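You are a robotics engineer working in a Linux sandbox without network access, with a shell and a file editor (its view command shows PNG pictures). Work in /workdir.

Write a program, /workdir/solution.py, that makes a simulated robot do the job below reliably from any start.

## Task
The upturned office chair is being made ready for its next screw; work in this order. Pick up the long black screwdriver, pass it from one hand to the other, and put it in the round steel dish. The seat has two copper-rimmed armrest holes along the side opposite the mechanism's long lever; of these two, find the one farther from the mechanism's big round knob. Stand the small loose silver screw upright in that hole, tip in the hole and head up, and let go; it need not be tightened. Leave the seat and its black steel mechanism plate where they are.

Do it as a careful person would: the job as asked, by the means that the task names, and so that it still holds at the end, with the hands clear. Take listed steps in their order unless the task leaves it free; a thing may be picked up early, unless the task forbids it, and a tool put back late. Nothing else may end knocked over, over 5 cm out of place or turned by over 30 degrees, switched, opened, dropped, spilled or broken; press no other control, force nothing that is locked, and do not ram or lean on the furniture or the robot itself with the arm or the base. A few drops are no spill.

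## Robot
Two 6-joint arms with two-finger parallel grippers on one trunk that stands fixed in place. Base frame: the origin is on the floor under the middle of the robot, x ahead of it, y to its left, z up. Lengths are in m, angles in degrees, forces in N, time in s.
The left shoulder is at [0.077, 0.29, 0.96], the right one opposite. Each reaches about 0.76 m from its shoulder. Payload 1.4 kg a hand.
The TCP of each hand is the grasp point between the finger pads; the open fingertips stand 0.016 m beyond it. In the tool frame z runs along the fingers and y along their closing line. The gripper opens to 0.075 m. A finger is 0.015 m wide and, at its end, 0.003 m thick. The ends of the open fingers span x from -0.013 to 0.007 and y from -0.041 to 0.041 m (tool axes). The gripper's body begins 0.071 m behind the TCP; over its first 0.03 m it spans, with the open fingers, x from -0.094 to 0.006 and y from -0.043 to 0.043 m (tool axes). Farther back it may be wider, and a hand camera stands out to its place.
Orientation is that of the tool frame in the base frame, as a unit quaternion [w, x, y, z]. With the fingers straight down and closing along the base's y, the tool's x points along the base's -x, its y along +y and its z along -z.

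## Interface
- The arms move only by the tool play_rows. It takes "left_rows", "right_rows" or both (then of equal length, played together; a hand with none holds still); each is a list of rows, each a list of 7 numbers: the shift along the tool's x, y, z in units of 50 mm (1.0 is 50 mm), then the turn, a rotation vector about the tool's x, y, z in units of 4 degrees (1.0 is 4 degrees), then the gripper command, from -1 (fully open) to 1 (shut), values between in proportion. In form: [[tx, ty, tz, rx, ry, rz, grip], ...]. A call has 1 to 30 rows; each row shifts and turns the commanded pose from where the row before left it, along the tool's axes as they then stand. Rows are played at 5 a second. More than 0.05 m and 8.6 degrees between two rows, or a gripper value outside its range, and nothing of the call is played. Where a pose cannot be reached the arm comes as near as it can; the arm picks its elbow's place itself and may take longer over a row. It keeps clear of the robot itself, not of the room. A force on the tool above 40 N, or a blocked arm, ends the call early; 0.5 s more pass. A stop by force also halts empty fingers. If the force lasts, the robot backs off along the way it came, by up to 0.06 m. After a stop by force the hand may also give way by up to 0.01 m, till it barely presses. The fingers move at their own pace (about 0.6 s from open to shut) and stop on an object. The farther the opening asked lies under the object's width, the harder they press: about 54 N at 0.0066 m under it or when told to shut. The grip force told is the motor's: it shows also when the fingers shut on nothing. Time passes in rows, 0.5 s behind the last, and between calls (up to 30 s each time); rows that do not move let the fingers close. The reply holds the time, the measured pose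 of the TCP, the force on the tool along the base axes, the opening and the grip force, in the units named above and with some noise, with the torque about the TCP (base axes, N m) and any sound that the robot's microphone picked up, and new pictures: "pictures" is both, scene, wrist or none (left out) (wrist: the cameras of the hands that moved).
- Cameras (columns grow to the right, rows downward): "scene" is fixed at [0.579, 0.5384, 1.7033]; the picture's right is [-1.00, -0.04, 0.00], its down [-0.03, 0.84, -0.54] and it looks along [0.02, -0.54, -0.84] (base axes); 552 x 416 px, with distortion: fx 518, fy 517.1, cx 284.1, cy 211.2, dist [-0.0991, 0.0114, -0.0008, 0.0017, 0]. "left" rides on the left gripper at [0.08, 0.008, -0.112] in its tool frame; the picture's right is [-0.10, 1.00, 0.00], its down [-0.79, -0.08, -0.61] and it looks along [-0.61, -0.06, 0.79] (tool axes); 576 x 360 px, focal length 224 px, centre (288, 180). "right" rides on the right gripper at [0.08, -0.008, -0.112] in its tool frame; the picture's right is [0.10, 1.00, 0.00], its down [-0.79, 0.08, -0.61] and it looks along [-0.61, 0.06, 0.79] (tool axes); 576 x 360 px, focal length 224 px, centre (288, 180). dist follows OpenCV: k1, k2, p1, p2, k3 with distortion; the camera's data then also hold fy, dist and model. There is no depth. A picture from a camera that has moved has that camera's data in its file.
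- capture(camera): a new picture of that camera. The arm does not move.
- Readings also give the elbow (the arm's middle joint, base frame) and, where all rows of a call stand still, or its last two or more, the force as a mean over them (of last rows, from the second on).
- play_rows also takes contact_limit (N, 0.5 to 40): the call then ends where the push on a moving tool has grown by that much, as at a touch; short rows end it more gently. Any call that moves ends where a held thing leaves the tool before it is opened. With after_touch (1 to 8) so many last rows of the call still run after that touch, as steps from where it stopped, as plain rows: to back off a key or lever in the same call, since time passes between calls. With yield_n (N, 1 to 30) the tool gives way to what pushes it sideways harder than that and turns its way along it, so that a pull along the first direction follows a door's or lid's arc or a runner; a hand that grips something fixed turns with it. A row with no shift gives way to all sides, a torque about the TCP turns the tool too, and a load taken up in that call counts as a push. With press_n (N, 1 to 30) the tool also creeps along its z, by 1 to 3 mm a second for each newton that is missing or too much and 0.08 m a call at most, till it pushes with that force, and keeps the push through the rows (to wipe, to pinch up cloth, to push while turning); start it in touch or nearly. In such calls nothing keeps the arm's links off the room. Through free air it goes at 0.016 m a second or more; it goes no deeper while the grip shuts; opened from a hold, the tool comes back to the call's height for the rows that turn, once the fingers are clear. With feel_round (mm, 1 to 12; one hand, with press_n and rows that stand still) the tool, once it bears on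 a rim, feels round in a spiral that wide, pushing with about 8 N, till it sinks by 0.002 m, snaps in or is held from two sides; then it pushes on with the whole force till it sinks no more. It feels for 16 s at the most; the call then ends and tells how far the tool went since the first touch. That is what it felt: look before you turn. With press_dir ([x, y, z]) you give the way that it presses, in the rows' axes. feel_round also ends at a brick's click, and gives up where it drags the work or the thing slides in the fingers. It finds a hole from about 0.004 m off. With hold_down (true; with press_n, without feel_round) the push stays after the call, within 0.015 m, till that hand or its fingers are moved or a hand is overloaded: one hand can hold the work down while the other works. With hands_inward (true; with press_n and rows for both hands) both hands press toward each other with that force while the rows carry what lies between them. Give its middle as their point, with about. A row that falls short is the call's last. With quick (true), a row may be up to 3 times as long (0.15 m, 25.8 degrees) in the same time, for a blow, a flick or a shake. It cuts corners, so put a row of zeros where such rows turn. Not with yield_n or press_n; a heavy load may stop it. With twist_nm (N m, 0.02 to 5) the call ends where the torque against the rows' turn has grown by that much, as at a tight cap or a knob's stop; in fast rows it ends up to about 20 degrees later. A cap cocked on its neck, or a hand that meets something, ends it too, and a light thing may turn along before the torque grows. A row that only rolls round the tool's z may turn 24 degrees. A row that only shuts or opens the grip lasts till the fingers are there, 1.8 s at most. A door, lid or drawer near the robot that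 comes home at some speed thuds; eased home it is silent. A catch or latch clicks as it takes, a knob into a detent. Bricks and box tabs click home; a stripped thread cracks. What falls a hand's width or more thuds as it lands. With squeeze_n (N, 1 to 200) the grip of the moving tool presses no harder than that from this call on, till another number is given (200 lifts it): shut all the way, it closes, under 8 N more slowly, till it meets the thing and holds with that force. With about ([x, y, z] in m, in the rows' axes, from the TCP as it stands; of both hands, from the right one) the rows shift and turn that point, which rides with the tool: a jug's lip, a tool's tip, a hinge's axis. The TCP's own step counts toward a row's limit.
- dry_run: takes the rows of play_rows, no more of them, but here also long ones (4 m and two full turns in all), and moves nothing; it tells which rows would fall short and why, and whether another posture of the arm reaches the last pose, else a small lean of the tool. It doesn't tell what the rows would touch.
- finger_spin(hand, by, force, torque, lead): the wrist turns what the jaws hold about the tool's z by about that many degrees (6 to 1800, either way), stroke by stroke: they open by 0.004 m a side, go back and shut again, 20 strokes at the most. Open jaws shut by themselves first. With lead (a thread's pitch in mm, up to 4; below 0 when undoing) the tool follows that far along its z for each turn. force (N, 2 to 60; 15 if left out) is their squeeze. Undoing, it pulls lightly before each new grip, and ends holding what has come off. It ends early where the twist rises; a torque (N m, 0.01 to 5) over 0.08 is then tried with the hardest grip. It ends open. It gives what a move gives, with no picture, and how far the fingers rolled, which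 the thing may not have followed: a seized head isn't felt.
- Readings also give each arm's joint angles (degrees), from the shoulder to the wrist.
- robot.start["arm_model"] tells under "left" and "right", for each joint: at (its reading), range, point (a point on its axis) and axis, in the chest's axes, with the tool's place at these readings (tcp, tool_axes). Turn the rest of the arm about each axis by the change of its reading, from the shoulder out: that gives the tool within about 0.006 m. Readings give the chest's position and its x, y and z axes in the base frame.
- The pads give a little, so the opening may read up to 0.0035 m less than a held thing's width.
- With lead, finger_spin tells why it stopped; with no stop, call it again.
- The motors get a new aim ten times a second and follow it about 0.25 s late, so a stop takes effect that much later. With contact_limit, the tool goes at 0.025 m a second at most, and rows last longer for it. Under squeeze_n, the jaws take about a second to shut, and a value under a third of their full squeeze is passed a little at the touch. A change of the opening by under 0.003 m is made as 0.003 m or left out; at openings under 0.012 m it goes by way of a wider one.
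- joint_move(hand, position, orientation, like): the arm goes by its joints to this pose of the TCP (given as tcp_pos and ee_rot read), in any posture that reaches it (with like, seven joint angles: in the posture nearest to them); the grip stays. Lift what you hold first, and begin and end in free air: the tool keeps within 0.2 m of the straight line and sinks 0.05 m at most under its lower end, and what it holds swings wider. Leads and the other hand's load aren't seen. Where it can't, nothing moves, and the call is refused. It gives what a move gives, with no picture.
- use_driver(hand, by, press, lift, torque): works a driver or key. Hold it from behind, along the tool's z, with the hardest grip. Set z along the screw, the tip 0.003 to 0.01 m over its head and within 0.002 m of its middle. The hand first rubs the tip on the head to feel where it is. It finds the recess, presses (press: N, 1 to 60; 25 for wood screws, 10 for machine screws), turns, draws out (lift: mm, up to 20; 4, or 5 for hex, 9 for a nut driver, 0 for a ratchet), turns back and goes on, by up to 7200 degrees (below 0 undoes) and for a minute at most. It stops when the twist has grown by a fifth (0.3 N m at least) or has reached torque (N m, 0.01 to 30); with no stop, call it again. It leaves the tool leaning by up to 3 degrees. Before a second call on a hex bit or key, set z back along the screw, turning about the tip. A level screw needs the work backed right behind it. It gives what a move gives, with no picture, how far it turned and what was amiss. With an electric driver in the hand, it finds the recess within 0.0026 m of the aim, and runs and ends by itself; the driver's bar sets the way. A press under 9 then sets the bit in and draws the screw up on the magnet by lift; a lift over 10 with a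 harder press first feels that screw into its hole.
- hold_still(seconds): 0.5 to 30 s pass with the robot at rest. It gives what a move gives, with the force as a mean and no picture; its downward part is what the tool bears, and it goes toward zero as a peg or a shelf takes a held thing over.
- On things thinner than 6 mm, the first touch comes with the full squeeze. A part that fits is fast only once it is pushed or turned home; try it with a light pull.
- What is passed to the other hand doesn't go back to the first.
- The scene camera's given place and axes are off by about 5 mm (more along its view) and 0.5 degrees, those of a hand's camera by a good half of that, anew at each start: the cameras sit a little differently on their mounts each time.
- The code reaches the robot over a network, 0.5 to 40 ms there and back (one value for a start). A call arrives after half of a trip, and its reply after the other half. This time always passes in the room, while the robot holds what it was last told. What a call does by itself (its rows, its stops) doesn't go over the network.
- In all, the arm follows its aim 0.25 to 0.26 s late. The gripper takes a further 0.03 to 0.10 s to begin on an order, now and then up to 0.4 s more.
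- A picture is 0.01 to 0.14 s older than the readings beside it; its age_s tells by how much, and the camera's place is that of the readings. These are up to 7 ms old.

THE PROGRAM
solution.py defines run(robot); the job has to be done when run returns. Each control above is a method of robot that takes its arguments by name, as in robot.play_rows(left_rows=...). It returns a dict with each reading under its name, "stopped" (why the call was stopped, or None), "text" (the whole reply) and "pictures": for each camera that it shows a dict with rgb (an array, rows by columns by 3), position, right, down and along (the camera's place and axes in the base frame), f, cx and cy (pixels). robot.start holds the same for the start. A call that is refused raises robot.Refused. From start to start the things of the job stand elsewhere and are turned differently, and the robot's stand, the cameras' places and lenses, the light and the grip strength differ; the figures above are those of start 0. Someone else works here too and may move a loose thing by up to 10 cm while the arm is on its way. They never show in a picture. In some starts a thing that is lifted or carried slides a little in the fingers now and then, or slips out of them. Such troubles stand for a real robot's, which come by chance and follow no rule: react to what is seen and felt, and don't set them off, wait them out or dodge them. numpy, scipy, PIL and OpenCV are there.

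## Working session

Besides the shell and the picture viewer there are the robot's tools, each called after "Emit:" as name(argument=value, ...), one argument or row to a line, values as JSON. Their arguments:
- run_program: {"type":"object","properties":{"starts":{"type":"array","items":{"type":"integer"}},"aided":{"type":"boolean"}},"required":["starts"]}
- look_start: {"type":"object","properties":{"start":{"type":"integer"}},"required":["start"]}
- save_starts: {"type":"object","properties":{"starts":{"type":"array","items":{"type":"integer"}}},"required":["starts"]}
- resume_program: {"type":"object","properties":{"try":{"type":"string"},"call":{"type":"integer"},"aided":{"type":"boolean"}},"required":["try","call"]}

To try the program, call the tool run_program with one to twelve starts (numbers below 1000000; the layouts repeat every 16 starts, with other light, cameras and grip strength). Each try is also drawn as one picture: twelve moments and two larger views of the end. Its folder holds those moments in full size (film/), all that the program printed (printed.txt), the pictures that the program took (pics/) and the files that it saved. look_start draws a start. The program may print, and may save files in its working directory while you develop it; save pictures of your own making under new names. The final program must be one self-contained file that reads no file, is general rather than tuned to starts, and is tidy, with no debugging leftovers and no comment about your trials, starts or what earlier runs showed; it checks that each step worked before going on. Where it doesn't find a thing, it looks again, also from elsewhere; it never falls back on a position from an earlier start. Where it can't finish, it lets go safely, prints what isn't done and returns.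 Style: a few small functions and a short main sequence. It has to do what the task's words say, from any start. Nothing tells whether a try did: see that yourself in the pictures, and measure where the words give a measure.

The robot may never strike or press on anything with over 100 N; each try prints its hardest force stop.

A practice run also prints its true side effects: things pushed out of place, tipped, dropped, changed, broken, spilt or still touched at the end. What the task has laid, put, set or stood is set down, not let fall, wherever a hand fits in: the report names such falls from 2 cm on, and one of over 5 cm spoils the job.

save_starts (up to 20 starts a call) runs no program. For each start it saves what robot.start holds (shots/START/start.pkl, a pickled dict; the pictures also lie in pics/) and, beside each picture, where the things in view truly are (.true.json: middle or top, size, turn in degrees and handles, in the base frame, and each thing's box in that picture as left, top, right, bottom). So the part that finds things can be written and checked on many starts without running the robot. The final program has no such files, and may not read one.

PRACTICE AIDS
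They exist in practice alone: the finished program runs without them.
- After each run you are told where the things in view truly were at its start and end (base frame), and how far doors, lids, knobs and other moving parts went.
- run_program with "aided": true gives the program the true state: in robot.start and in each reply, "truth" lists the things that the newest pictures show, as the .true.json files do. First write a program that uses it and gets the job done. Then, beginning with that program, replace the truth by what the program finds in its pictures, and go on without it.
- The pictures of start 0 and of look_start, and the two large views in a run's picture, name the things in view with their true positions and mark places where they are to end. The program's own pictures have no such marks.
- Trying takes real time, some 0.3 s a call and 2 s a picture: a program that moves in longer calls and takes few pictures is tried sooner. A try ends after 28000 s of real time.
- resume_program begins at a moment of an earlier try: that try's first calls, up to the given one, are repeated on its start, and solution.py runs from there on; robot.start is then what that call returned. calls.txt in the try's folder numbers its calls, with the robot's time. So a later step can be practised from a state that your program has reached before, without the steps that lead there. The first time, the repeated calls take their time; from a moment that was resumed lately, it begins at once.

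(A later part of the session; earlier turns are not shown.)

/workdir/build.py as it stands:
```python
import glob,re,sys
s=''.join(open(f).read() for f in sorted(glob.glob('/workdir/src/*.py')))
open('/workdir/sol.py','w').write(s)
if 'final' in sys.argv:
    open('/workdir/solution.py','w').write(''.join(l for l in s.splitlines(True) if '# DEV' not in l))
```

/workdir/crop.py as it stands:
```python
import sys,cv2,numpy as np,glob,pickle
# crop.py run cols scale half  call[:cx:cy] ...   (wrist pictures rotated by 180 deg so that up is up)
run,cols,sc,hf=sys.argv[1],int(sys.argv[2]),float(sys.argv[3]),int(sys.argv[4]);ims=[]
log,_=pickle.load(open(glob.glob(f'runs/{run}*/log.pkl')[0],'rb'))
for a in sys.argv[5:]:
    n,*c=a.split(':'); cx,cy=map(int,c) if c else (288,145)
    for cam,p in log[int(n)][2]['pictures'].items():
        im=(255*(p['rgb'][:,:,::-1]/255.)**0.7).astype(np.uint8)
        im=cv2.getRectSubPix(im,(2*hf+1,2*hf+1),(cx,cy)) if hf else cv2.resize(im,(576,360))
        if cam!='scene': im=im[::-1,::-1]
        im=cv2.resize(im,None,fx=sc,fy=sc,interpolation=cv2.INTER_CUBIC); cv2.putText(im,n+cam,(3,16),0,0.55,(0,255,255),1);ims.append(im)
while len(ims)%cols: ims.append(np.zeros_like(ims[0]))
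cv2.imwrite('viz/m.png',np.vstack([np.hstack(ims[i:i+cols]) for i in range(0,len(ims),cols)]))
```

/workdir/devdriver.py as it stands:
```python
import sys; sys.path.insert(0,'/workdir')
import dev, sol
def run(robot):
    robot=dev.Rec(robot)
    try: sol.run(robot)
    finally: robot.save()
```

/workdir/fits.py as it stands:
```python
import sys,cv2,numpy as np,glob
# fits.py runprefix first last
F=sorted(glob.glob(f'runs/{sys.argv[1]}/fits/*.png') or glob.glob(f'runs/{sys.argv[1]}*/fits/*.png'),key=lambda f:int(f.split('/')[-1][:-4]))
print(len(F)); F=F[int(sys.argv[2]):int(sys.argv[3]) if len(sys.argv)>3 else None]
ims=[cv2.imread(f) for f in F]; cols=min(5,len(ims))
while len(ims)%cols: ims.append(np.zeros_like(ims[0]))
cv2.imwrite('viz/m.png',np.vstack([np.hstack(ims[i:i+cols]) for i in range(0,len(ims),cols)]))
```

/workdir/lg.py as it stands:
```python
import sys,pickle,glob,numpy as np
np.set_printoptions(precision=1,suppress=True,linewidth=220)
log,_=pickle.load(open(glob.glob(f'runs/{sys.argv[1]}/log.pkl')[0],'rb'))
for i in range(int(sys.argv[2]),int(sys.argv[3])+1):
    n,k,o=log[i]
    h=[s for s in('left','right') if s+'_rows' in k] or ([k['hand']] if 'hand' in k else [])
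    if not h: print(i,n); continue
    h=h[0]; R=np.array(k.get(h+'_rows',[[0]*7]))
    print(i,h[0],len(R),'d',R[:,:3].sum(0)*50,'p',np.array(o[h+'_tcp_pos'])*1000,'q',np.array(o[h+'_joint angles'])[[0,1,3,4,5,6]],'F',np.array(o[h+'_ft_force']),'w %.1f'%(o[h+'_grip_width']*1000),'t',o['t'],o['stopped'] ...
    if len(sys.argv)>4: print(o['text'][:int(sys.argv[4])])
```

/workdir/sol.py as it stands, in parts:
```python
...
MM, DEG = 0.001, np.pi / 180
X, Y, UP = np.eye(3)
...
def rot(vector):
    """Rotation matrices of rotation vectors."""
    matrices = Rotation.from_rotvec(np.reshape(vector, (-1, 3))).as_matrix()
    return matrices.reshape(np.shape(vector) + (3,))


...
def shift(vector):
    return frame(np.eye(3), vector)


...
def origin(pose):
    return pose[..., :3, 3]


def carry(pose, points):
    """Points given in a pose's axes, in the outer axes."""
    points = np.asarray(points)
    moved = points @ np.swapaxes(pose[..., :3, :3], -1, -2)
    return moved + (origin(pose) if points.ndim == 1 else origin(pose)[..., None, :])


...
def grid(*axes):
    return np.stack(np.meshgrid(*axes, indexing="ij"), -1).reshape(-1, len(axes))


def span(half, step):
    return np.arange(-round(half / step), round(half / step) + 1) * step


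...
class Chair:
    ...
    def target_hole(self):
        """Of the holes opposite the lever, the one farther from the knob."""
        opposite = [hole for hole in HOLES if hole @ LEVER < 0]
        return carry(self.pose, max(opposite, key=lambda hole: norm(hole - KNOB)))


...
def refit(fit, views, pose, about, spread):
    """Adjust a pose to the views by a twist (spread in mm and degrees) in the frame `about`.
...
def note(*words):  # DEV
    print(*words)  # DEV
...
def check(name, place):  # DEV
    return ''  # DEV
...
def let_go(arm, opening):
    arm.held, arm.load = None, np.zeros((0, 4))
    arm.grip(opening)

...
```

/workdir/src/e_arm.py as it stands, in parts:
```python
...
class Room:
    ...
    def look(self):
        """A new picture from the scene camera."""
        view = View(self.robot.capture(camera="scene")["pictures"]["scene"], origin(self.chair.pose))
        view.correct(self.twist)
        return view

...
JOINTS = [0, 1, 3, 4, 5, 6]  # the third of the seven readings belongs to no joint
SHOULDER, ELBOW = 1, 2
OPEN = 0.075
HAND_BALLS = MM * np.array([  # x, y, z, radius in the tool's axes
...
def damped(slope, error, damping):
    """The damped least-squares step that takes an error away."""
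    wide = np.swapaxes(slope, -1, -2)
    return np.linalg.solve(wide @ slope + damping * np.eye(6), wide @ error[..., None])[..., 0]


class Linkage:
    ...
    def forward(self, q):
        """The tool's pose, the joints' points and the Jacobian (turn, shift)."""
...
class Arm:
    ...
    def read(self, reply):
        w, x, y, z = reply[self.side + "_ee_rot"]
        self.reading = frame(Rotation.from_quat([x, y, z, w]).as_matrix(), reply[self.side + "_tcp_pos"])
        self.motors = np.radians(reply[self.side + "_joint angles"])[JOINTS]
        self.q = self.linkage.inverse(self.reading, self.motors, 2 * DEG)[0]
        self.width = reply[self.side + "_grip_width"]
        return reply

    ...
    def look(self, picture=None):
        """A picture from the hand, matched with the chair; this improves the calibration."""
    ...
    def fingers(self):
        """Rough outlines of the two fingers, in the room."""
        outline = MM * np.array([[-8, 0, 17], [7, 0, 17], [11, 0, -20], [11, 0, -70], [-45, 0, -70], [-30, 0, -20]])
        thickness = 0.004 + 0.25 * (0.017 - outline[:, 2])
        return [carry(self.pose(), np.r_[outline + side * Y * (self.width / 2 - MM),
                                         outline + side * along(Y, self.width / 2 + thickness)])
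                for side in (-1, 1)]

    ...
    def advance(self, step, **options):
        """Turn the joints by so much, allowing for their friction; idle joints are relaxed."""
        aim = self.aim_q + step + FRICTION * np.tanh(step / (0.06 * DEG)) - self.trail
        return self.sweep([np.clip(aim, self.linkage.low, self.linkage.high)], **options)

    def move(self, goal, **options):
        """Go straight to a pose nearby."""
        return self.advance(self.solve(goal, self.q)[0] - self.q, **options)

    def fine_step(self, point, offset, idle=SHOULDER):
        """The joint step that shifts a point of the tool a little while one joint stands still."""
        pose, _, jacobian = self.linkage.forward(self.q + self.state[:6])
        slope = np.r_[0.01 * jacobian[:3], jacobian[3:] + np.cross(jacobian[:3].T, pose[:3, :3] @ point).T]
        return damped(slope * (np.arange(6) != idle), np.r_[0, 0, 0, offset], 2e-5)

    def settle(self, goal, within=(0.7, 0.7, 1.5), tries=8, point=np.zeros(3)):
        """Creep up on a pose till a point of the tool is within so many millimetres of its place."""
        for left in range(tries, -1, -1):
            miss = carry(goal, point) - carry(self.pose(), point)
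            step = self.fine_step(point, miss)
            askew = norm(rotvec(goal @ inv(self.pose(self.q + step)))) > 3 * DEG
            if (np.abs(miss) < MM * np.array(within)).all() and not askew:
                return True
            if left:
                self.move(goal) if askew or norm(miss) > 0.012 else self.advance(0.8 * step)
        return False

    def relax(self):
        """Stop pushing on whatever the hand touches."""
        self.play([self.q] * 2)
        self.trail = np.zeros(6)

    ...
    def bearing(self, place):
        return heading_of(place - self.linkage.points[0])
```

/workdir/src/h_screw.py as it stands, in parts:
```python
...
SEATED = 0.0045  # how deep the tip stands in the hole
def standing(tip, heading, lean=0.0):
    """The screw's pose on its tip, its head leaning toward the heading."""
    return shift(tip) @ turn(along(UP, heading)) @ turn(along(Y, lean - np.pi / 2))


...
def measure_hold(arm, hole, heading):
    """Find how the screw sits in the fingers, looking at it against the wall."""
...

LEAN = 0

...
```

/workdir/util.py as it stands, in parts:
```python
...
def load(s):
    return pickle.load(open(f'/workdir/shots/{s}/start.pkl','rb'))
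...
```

View /workdir/viz/m.png

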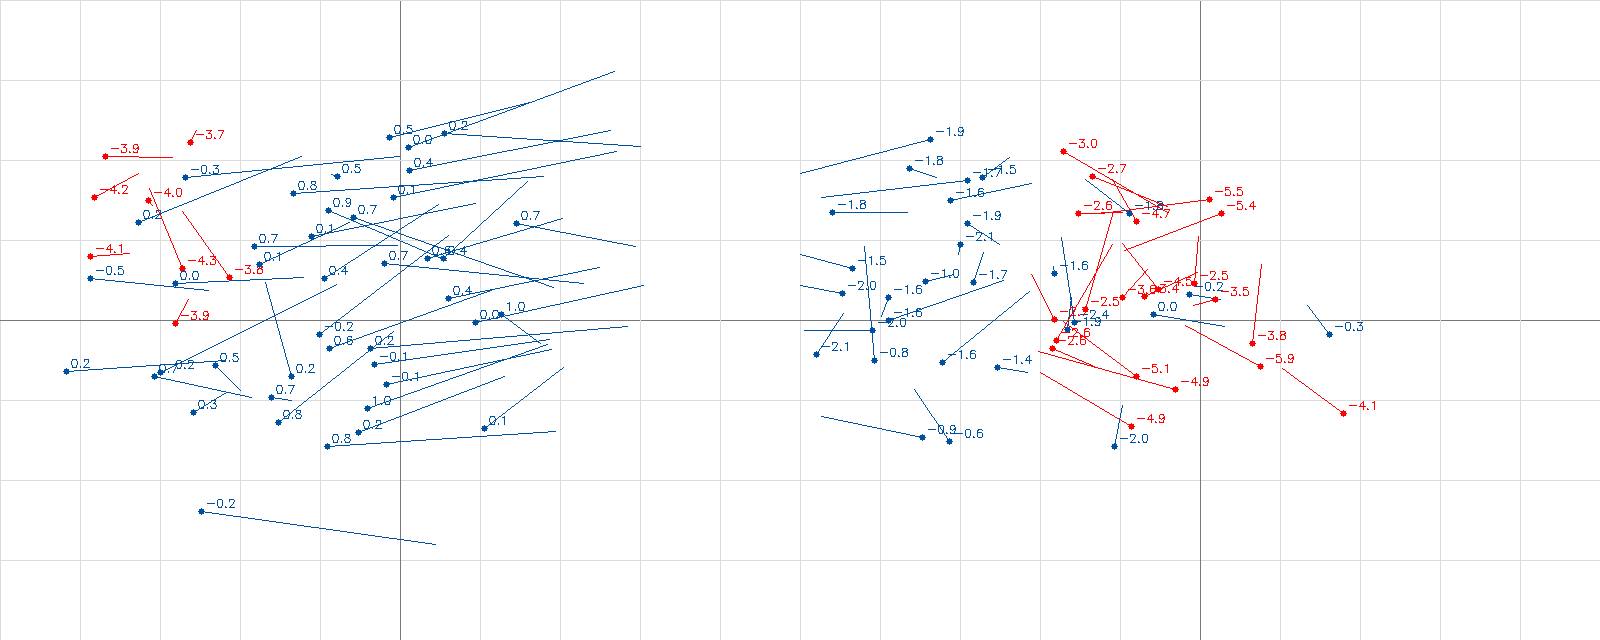

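```bash
cd /workdir; python3 - <<'E'
p='src/e_arm.py'; s=open(p).read()
old=s[s.index('    def fine_step'):s.index('    def settle')]
new='''    def slopes(self, point):
        """How the tool turns and a point of it shifts with each joint."""
        pose, _, jacobian = self.linkage.forward(self.q + self.state[:6])
        return jacobian[:3], jacobian[3:] + np.cross(jacobian[:3].T, pose[:3, :3] @ point).T

    def fine_step(self, point, offset):
        """The joint step that shifts a point of the tool a little without the shoulder, which sticks most."""
        turns, shifts = self.slopes(point)
        return damped(np.r_[0.01 * turns, shifts] * (1 - SHOULDER), np.r_[0, 0, 0, offset], 2e-5)

'''
s=s.replace(old,new).replace('SHOULDER, ELBOW = 1, 2\n','SHOULDER = np.eye(6)[1]\n')
open(p,'w').write(s)
p='src/h_screw.py'; s=open(p).read()
old=s[s.index('LEAN = 0'):]
new='''def tip_of(arm):
    return origin(arm.pose() @ arm.held)


def nod(arm, height, pace=1.0):
    """Bring the tip to a height by the shoulder alone, so that it takes a known way."""
    rate = arm.slopes(origin(arm.held))[1][2] @ SHOULDER
    arm.advance(SHOULDER * (height - tip_of(arm)[2]) / rate, pace=pace)


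def tap(arm, place):
    """Set the tip down lightly on a place, from just above. Returns where it landed and its height."""
    arm.relax()
    for _ in range(4):
        if tip_of(arm)[2] < place[2] + 0.004:
            nod(arm, place[2] + 0.007)
    for left in range(3, -1, -1):
        slopes = arm.slopes(origin(arm.held))[1]
        way, tip = slopes @ SHOULDER, tip_of(arm)
        landing = tip + way * (place[2] - tip[2]) / way[2]
        if not left or norm(landing - place) < 0.6 * MM:
            break
        arm.advance(0.7 * (1 - SHOULDER) * damped(slopes * [1, 1, 0, 1, 0, 0], place - landing, 1e-6))
    nod(arm, place[2] - 0.006, 0.15)
    return landing, tip_of(arm)[2]


def feel_for_hole(arm, hole):
    """Tap where the hole most likely is, till the tip sinks in. Dragging would turn the screw in the fingers."""
    axes = rot(UP * arm.bearing(hole))
    rim = tap(arm, hole + axes @ [0, 0.006, 0])[1]
    note("rim %.1f" % ((rim - hole[2]) / MM))  # DEV
    offsets = grid(span(0.007, 0.25 * MM), span(0.004, 0.25 * MM), [0])
    odds = np.exp(-norm(offsets / [0.002, MM, 1], axis=1) ** 2 / 2)
    places = hole + (offsets + [-0.0015 - 1.5 * (rim - hole[2]), 0.0006, rim - hole[2]]) @ axes.T
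    trace = []  # DEV
    for _ in range(25):
        catches = np.exp(-(norm(places[:, None] - places[::7], axis=-1) / MM) ** 4)
        landing, height = tap(arm, places[::7][np.argmax(odds @ catches)])
        trace.append(np.r_[((landing - hole) @ axes)[:2], height - hole[2]] / MM)  # DEV
        if height < rim - 0.002:
            nod(arm, rim - 0.009, 0.15)
            note("in", *trace, (tip_of(arm) - hole) @ axes / MM)  # DEV
            return 0.0033 < rim - tip_of(arm)[2] < 0.0065
        rim += 0.5 * (height - rim)
        odds *= 1 - 0.85 * np.exp(-(norm((places - landing)[:, :2], axis=1) / MM) ** 4)
    note("missed", *trace)  # DEV
    return False


def stand_in_hole(arm, heading):
    hole = arm.room.chair.target_hole()
    for _ in range(3):
        measure_hold(arm, hole, heading)
        arm.settle(standing(hole + UP * 0.007, heading) @ inv(arm.held), (3, 3, 2.5), 4, origin(arm.held))
        if feel_for_hole(arm, hole):
            break
        arm.relax()
        nod(arm, hole[2] + 0.015)
    else:
        return False
    arm.relax()
    arm.look()
    note("in", check("loose screw", carry(arm.pose() @ arm.held, X * 0.0103)))  # DEV
    let_go(arm, 0.03)
    arm.move(shift(UP * 0.04) @ arm.pose())
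    views = [arm.look()]
    screw, fit = refit(head_fit, views, standing(hole - UP * SEATED, 0), shift(hole), [1, 1, 2, 0, 0, 0])
    note("stands %.2f" % fit, (origin(screw) - hole) / MM, check("loose screw", carry(screw, X * 0.0103)))  # DEV
    return True

'''
s=s.replace(old,new); open(p,'w').write(s)
E
python3 build.py; cp solution.py exp_pecks.py; cp devdriver.py solution.py
```

```text
(no output)
```

Emit:
run_program(
  starts=[1,5,8],
  aided=true,
)

```text
start 1: the program ran to its end; ended at 157 s after 89 calls; force stops 0; side effects: none; picture: runs/023_start1/film.png
truly, at the start (base frame, m): black screwdriver middle [0.651, -0.18, 0.831], turned -84.0 degrees; screw dish middle [0.709, 0.132, 0.772], turned 85.0 degrees; loose screw middle [0.573, -0.111, 0.83], turned 112.0 degrees; chair seat middle [0.793, -0.23, 0.788], turned -90.0 degrees; chair mechanism middle [0.786, -0.219, 0.84], turned -90.0 degrees; castor socket middle [0.438, -0.166, 1.229], turned to -0.0 degrees (shut 0.0, open 360.0)
truly, at the end (base frame, m): black screwdriver middle [0.674, 0.147, 0.791], turned -15.0 degrees; screw dish middle [0.709, 0.132, 0.772], turned 86.0 degrees; loose screw middle [0.599, -0.132, 0.826], turned 109.0 degrees; chair seat middle [0.793, -0.23, 0.788], turned -90.0 degrees; chair mechanism middle [0.786, -0.219, 0.84], turned -90.0 degrees; leverless-side knob-end plate screw middle [0.711, -0.324, 0.824], turned 90.0 degrees; tilt tension knob middle [0.783, -0.297, 0.912], turned to 720.0 degrees (shut 0.0, open 1800.0); castor socket middle [0.438, -0.166, 1.229], turned to -0.0 degrees (shut 0.0, open 360.0); tilt housing middle [0.785, -0.238, 0.877], turned to -0.0 degrees (shut 0.0, open 12.0);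 cream curtain cloth middle [0.813, 0.5, 0.751], its own corners [[0.551, 0.7, 0.714], [0.544, 0.329, 0.744], [1.069, 0.34, 0.751], [1.093, 0.704, 0.75]], 99% lying open; leatherette sheet middle [0.803, 0.324, 0.75], its own corners [[0.532, 0.5, 0.738], [0.579, 0.132, 0.751], [1.06, 0.142, 0.75], [1.08, 0.52, 0.75]], 100% lying open; leverless-side knobless-end plate screw middle [0.711, -0.114, 0.824], turned 90.0 degrees
truly, parts that move: castor socket turns from 0 (shut) to 360 (open) degrees: -0 at the start, -0 to -0 on the way, -0 at the end; tilt tension knob turns from 0 (shut) to 1800 (open) degrees: 720 at the start, 720 to 720 on the way, 720 at the end; tilt housing turns from 0 (shut) to 12 (open) degrees: -0 at the start, -0 to -0 on the way, -0 at the end; tilt lock slides from 0 (shut) to 12 (open) mm: 0 at the start, 0 to 0 on the way, 0 at the end; gas lift slides from 0 (shut) to 100 (open) mm: 70 at the start, 70 to 70 on the way, 70 at the end; castor socket turns from 0 (shut) to 360 (open) degrees: -0 at the start, -0 to -0 on the way, -0 at the end; star base turns from 0 (shut) to 360 (open) degrees: 40 at the start, 40 to 40 on the way, 40 at the end; castor socket turns from 0 (shut) to 360 (open) degrees: -0 at the start, -0 to -0 on the way, -0 at the end
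right mount [-1.3 -1.2 -0.9] [0.94, 0.94]
left mount [-4.6  2.1 -1.1] [0.97, 0.95]
[10] screw 1.84 [0.81, 0.99, 0.04] [8, 11] err [ 1.4 -0.1  0.3] tilt 0
[10] driver 2.25 [0.86, 0.75, 0.64] err [-1.   3.2 -0.2] tilt 5
[11] pick spin -28 lean 5 merit -0.68
[13] refit 0.70 err [-1.1  2.6 -0.2] tilt 5
[15] refit 0.61 err [-0.4  1.1 -0.2] tilt 5
[20] refit 0.59 err [ 0.5 -1.4 -0.2] tilt 5
[22] gripped 0.0327 [ 50.    2.  -13.2]
[23] handover [-0.149, 0.143, 0.06] [132.   0. -68.  -1.] [-0.2]
[25] in giver 0.56 6 err [ 0.1  0.1 -0.6] tilt 39
[27] for taker 0.66 10 err [-2.6 -1.3 -0.1] tilt 39
[33] taker width 0.0048 [159.2   4.8   1.9]
[37] dish 0.86 err [ 0.2 -2.5  0. ] tilt 1
[40] dish 0.71 0 err [-0.3  4.3  0. ] tilt 1
[40] held err [-1.  -0.4 -1.5] tilt 35
[46] down [0.4 0.2 3.1] err [-2.4 -2.5 -1.7] tilt 34
[49] laid err [-2.3 -0.9  0.5] tilt 47
[54] screw 1.83 [0.79, 0.99, 0.05] [10, 10] err [ 1.2 -0.4  0.3] tilt 0
[56] left merit -0.28 tilt 60 [-38.9 -38.9]
[56] right merit -0.00 tilt 48 [20.2 17.3]
[58] refit 0.99 7 err [ 1.4 -0.2  0.3] tilt 0
[60] refit 0.96 6 err [ 1.5 -0.4 -0.3] tilt 0
[61] at [16.1  0.2 -0.3] elbow 99
[63] gripped 0.0117 [11.1  0.  19. ]
[66] held 0.68 [11.  -0.6 19.2] [ 0.  -0.7  3.9]
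[68] over 7 err [ 1.1  1.2 -0.8] tilt 1
[70] over 4 err [ 1.2  0.  -0.3] tilt 2
[75] rim -1.0
[82] in [ 0.1  1.5 -5.7] [-0.1  0.8 -5.7]
[84] in err [ 1.8  0.7 -1.3] tilt 0
[87] stands 0.96 [-0.3  0.1 -4.9] err [ 0.4  0.1 -0.6] tilt 0

start 5: the program ran to its end; ended at 73 s after 37 calls; force stops 0; side effects: screwdriver is still touched; picture: runs/023_start5/film.png
truly, at the start (base frame, m): black screwdriver middle [0.701, -0.18, 0.831], turned -84.0 degrees; screw dish middle [0.752, 0.136, 0.772], turned 179.0 degrees; loose screw middle [0.707, -0.003, 0.83], turned -147.0 degrees; chair seat middle [0.843, -0.23, 0.788], turned -90.0 degrees; chair mechanism middle [0.836, -0.219, 0.84], turned -90.0 degrees; castor socket middle [0.488, -0.166, 1.229], turned to -0.0 degrees (shut 0.0, open 360.0)
truly, at the end (base frame, m): black screwdriver middle [0.683, -0.044, 0.88], turned -49.0 degrees; screw dish middle [0.752, 0.136, 0.772], turned 179.0 degrees; loose screw middle [0.707, -0.003, 0.83], turned -147.0 degrees; leverless-side knobless-end armrest nut middle [0.649, -0.132, 0.819], turned -90.0 degrees; chair seat middle [0.843, -0.23, 0.788], turned -90.0 degrees; chair mechanism middle [0.836, -0.219, 0.84], turned -90.0 degrees; leverless-side knobless-end plate screw middle [0.761, -0.114, 0.824], turned 90.0 degrees; tilt housing middle [0.835, -0.238, 0.877], turned to -0.0 degrees (shut 0.0, open 12.0); lever-side knobless-end plate screw middle [0.911, -0.114, 0.818], turned -91.0 degrees; tilt lock middle [0.886, -0.212, 0.852], slid to 0.0 (shut 0.0, open 0.012); tilt tension knob middle [0.833, -0.297, 0.912], turned to 720.0 degrees (shut 0.0, open 1800.0); gas lift middle [0.833, -0.211, 1.113], slid to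 0.07 (shut 0.0, open 0.1); castor socket middle [0.77, 0.131, 1.229], turned to -0.0 degrees (shut 0.0, open 360.0); star base middle [0.833, -0.211, 1.192], turned to 40.0 degrees (shut 0.0, open 360.0); castor socket middle [0.488, -0.166, 1.229], turned to -0.0 degrees (shut 0.0, open 360.0); height lever middle [1.057, -0.238, 0.852], turned to -0.0 degrees (shut 0.0, open 7.0)
truly, parts that move: castor socket turns from 0 (shut) to 360 (open) degrees: -0 at the start, -0 to -0 on the way, -0 at the end; tilt tension knob turns from 0 (shut) to 1800 (open) degrees: 720 at the start, 720 to 720 on the way, 720 at the end; tilt housing turns from 0 (shut) to 12 (open) degrees: -0 at the start, -0 to -0 on the way, -0 at the end; castor socket turns from 0 (shut) to 360 (open) degrees: -0 at the start, -0 to -0 on the way, -0 at the end; gas lift slides from 0 (shut) to 100 (open) mm: 70 at the start, 70 to 70 on the way, 70 at the end; tilt lock slides from 0 (shut) to 12 (open) mm: 0 at the start, 0 to 0 on the way, 0 at the end; castor socket turns from 0 (shut) to 360 (open) degrees: -0 at the start, -0 to -0 on the way, -0 at the end; star base turns from 0 (shut) to 360 (open) degrees: 40 at the start, 40 to 40 on the way, 40 at the end
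right mount [-5.3 -1.2 -2.1] [0.98, 0.96]
left mount [-3.  -0.8  4.8] [0.99, 0.96]
[10] screw 1.99 [0.98, 0.37, 0.63] [8, 8] err [-0.5 -1.   0.3] tilt 0
[10] driver 2.19 [0.76, 0.79, 0.65] err [-1.   2.9 -0.2] tilt 5
[11] pick spin -35 lean 5 merit -1.03
[13] refit 0.70 err [ 0.3 -0.5 -0.2] tilt 5
[17] refit 0.59 err [ 0.1 -0.9 -0.2] tilt 5
[19] refit 0.58 err [-0.5  0.1 -0.2] tilt 5
[21] gripped 0.0319 [ 51.6   3.7 -12.4]
[22] handover [-0.149, 0.161, 0.06] [131.   0. -75.  -0.] [-0.2]
[24] in giver 0.49 3 err [-0.5 -6.2  2.7] tilt 33
[26] for taker 0.74 11 err [-2.8 -9.6  7.3] tilt 33
[35] taker width 0.0 [160.5   4.8  -1.6]
Not done: hand over

start 8: the program ran to its end; ended at 536 s after 385 calls; force stops 0; side effects: none; picture: runs/023_start8/film.png
truly, at the start (base frame, m): black screwdriver middle [0.601, -0.13, 0.831], turned -84.0 degrees; screw dish middle [0.598, 0.183, 0.772], turned -172.0 degrees; loose screw middle [0.695, 0.016, 0.83], turned 56.0 degrees; chair seat middle [0.743, -0.18, 0.788], turned -90.0 degrees; chair mechanism middle [0.736, -0.169, 0.84], turned -90.0 degrees; castor socket middle [0.583, -0.475, 1.229], turned to -0.0 degrees (shut 0.0, open 360.0)
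truly, at the end (base frame, m): black screwdriver middle [0.568, 0.185, 0.79], turned -14.0 degrees; screw dish middle [0.599, 0.183, 0.772], turned -172.0 degrees; loose screw middle [0.55, -0.082, 0.826], turned 65.0 degrees; chair seat middle [0.743, -0.18, 0.788], turned -90.0 degrees; chair mechanism middle [0.736, -0.169, 0.84], turned -90.0 degrees; leverless-side knob-end plate screw middle [0.661, -0.274, 0.824], turned 90.0 degrees; castor socket middle [0.583, -0.475, 1.228], turned to -0.0 degrees (shut 0.0, open 360.0); tilt tension knob middle [0.733, -0.247, 0.912], turned to 720.0 degrees (shut 0.0, open 1800.0); leatherette sheet middle [0.753, 0.374, 0.75], its own corners [[0.481, 0.55, 0.738], [0.529, 0.182, 0.75], [1.01, 0.192, 0.75], [1.03, 0.57, 0.75]], 100% lying open; cream curtain cloth middle [0.763, 0.55, 0.751], its own corners [[0.5, 0.75, 0.714], [0.494, 0.379, 0.745], [1.019, 0.39, 0.751], [1.043, 0.754, 0.75]], 99% lying open; tilt housing middle [0.735, -0.188, 0.877], turned to -0.0 degrees (shut 0.0, open 12.0); lever-side knob-end plate screw middle [0.811, -0.274, 0.818], turned -91.0 degrees
truly, parts that move: castor socket turns from 0 (shut) to 360 (open) degrees: -0 at the start, -0 to -0 on the way, -0 at the end; tilt tension knob turns from 0 (shut) to 1800 (open) degrees: 720 at the start, 720 to 720 on the way, 720 at the end; tilt housing turns from 0 (shut) to 12 (open) degrees: -0 at the start, -0 to -0 on the way, -0 at the end; tilt lock slides from 0 (shut) to 12 (open) mm: 0 at the start, 0 to 0 on the way, 0 at the end; gas lift slides from 0 (shut) to 100 (open) mm: 70 at the start, 69.6 to 70 on the way, 69.6 at the end; castor socket turns from 0 (shut) to 360 (open) degrees: -0 at the start, -0 to -0 on the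 way, -0 at the end; star base turns from 0 (shut) to 360 (open) degrees: 40 at the start, 40 to 40 on the way, 40 at the end; castor socket turns from 0 (shut) to 360 (open) degrees: -0 at the start, -0 to -0 on the way, -0 at the end
1.5  7.2] [0.99, 0.98]
[10] screw 2.20 [0.83, 0.74, 0.64] [11, 10] err [-0.5 -0.4  0.3] tilt 0
[10] driver 2.36 [0.82, 0.89, 0.65] err [-0.5  2.7 -0.2] tilt 5
[11] pick spin -20 lean -5 merit -0.36
[13] refit 0.76 err [ 0.2  0.  -0.2] tilt 5
[15] refit 0.60 err [-0.4 -0.7 -0.2] tilt 5
[17] refit 0.57 err [-0.5 -1.1 -0.2] tilt 5
[19] gripped 0.033 [47.8  2.1 -9. ]
[20] handover [-0.145, 0.108, 0.06] [106.   0. -81.  -0.] [-0.2]
[23] in giver 0.55 4 err [ 0.4 -0.5 -0.4] tilt 58
[25] for taker 0.80 7 err [-0.8 -1.2 -0.3] tilt 58
[30] taker width 0.0047 [158.3   4.7   0.3]
[34] dish 0.91 err [ 5.8 -1.4  0. ] tilt 1
[37] dish 0.84 3 err [ 2.  -1.9  0. ] tilt 1
[37] held err [-3.4  1.3  1.8] tilt 61
[42] down [ 2.1 -1.2  3.4] err [-4.2 -0.8  1.4] tilt 65
[45] laid err [-5.5  3.3  1.5] tilt 91
[50] screw 2.17 [0.87, 0.67, 0.64] [12, 9] err [ 1.1 -0.6  0.3] tilt 0
[52] left merit -0.52 tilt 60 [-43.1 -37. ]
[52] right merit -4.79 tilt 56 [27.2 25.1]
[54] refit 0.92 5 err [ 0.2 -0.3  0.3] tilt 0
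[56] refit 0.55 4 err [ 0.  -0.6 -0.8] tilt 0
[60] at [17.6 -0.3 -0.6] elbow 54
[62] gripped 0.0112 [17.6  0.  17.1]
[65] held 0.58 [17.2 -0.6 16.1] [ 0.   2.1 -0.4]
[67] over 5 err [-1.6 -1.2 -1.2] tilt 8
[69] over 3 err [-2.2 -0.6 -0.8] tilt 8
[76] rim -1.0
[182] in [ 0.7  0.7 -1.3] [-0.5 -0.  -1.5] [-1.8  0.8 -1.6] [ 2.1  0.7 -1.2] [-0.7  1.8 -1.4] [ 1.5  0.2 -1. ] [-1.5 -1.1 -1.8] [-2.4  0.1 -2. ] [ 0.1  0.8 -1.6] [ 2.   2.1 -1.3] [ 0.6 -0.2 -1.2] [-2.7  1.3 -1.8] [ 3.   0.3 -1.2] [ 1.2  1.9 -1.4] [-4.4 -0.2 -1.4] [ 0.4 -0.3 -1.3] [ 1.1 -0.8 -1.3] [-1.   0.9 -8.2] [-1.9  0.9 -8.4]
[186] held 0.66 [15.5 -0.  15.3] [-0.   0.3 -2.1]
[188] over 4 err [-0.9  0.5 -1.6] tilt 1
[190] over 3 err [-1.6  1.  -0.8] tilt 1
[197] rim -1.5
[345] missed [ 0.5  1.5 -1.7] [ 0.8 -0.1 -1.4] [ 1.9  0.8 -1.4] [-0.9  0.4 -1.6] [ 2.9  1.7 -1.9] [ 2.8  0.5 -1.4] [-0.5  1.6 -1.8] [-2.2  1.  -1.7] [-0.7  0.5 -1.7] [ 1.9 -0.  -1.8] [-0.4 -0.9 -1.7] [ 4.3  0.4 -1.9] [ 2.5  2.  -1.9] [-1.1  0.1 -2. ] [ 3.2 -1.2 -1.7] [ 0.6  1.4 -1.9] [-0.5  0.5 -2. ] [-2.5  0.4 -1.9] [ 1.  -1.3 -1.4] [-1.6  2.2 -2. ] [ 1.   2.3 -1.6] [ 3.3  2.1 -1.7] [ 1.3 -0.4 -2.5] [-2.6 -0.  -2.2] [ 5.1  1.1 -1.9]
[349] held 0.63 [14.6  0.3 14.7] [-0.   0.  -1.2]
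[351] over 5 err [-1.8  0.6 -1. ] tilt 4
[353] over 3 err [-2.1  0.7 -0.3] tilt 4
[359] rim -0.9
[378] in [-0.9  1.  -0.9] [ 0.5  0.8 -1.2] [-2.3  0.2 -5.4] [-2.4  0.5 -5.8]
[380] in err [-1.1  2.6 -0.7] tilt 0
[383] stands 0.55 [ 1.3  1.4 -3.4] err [1.  1.4 0.9] tilt 0
```

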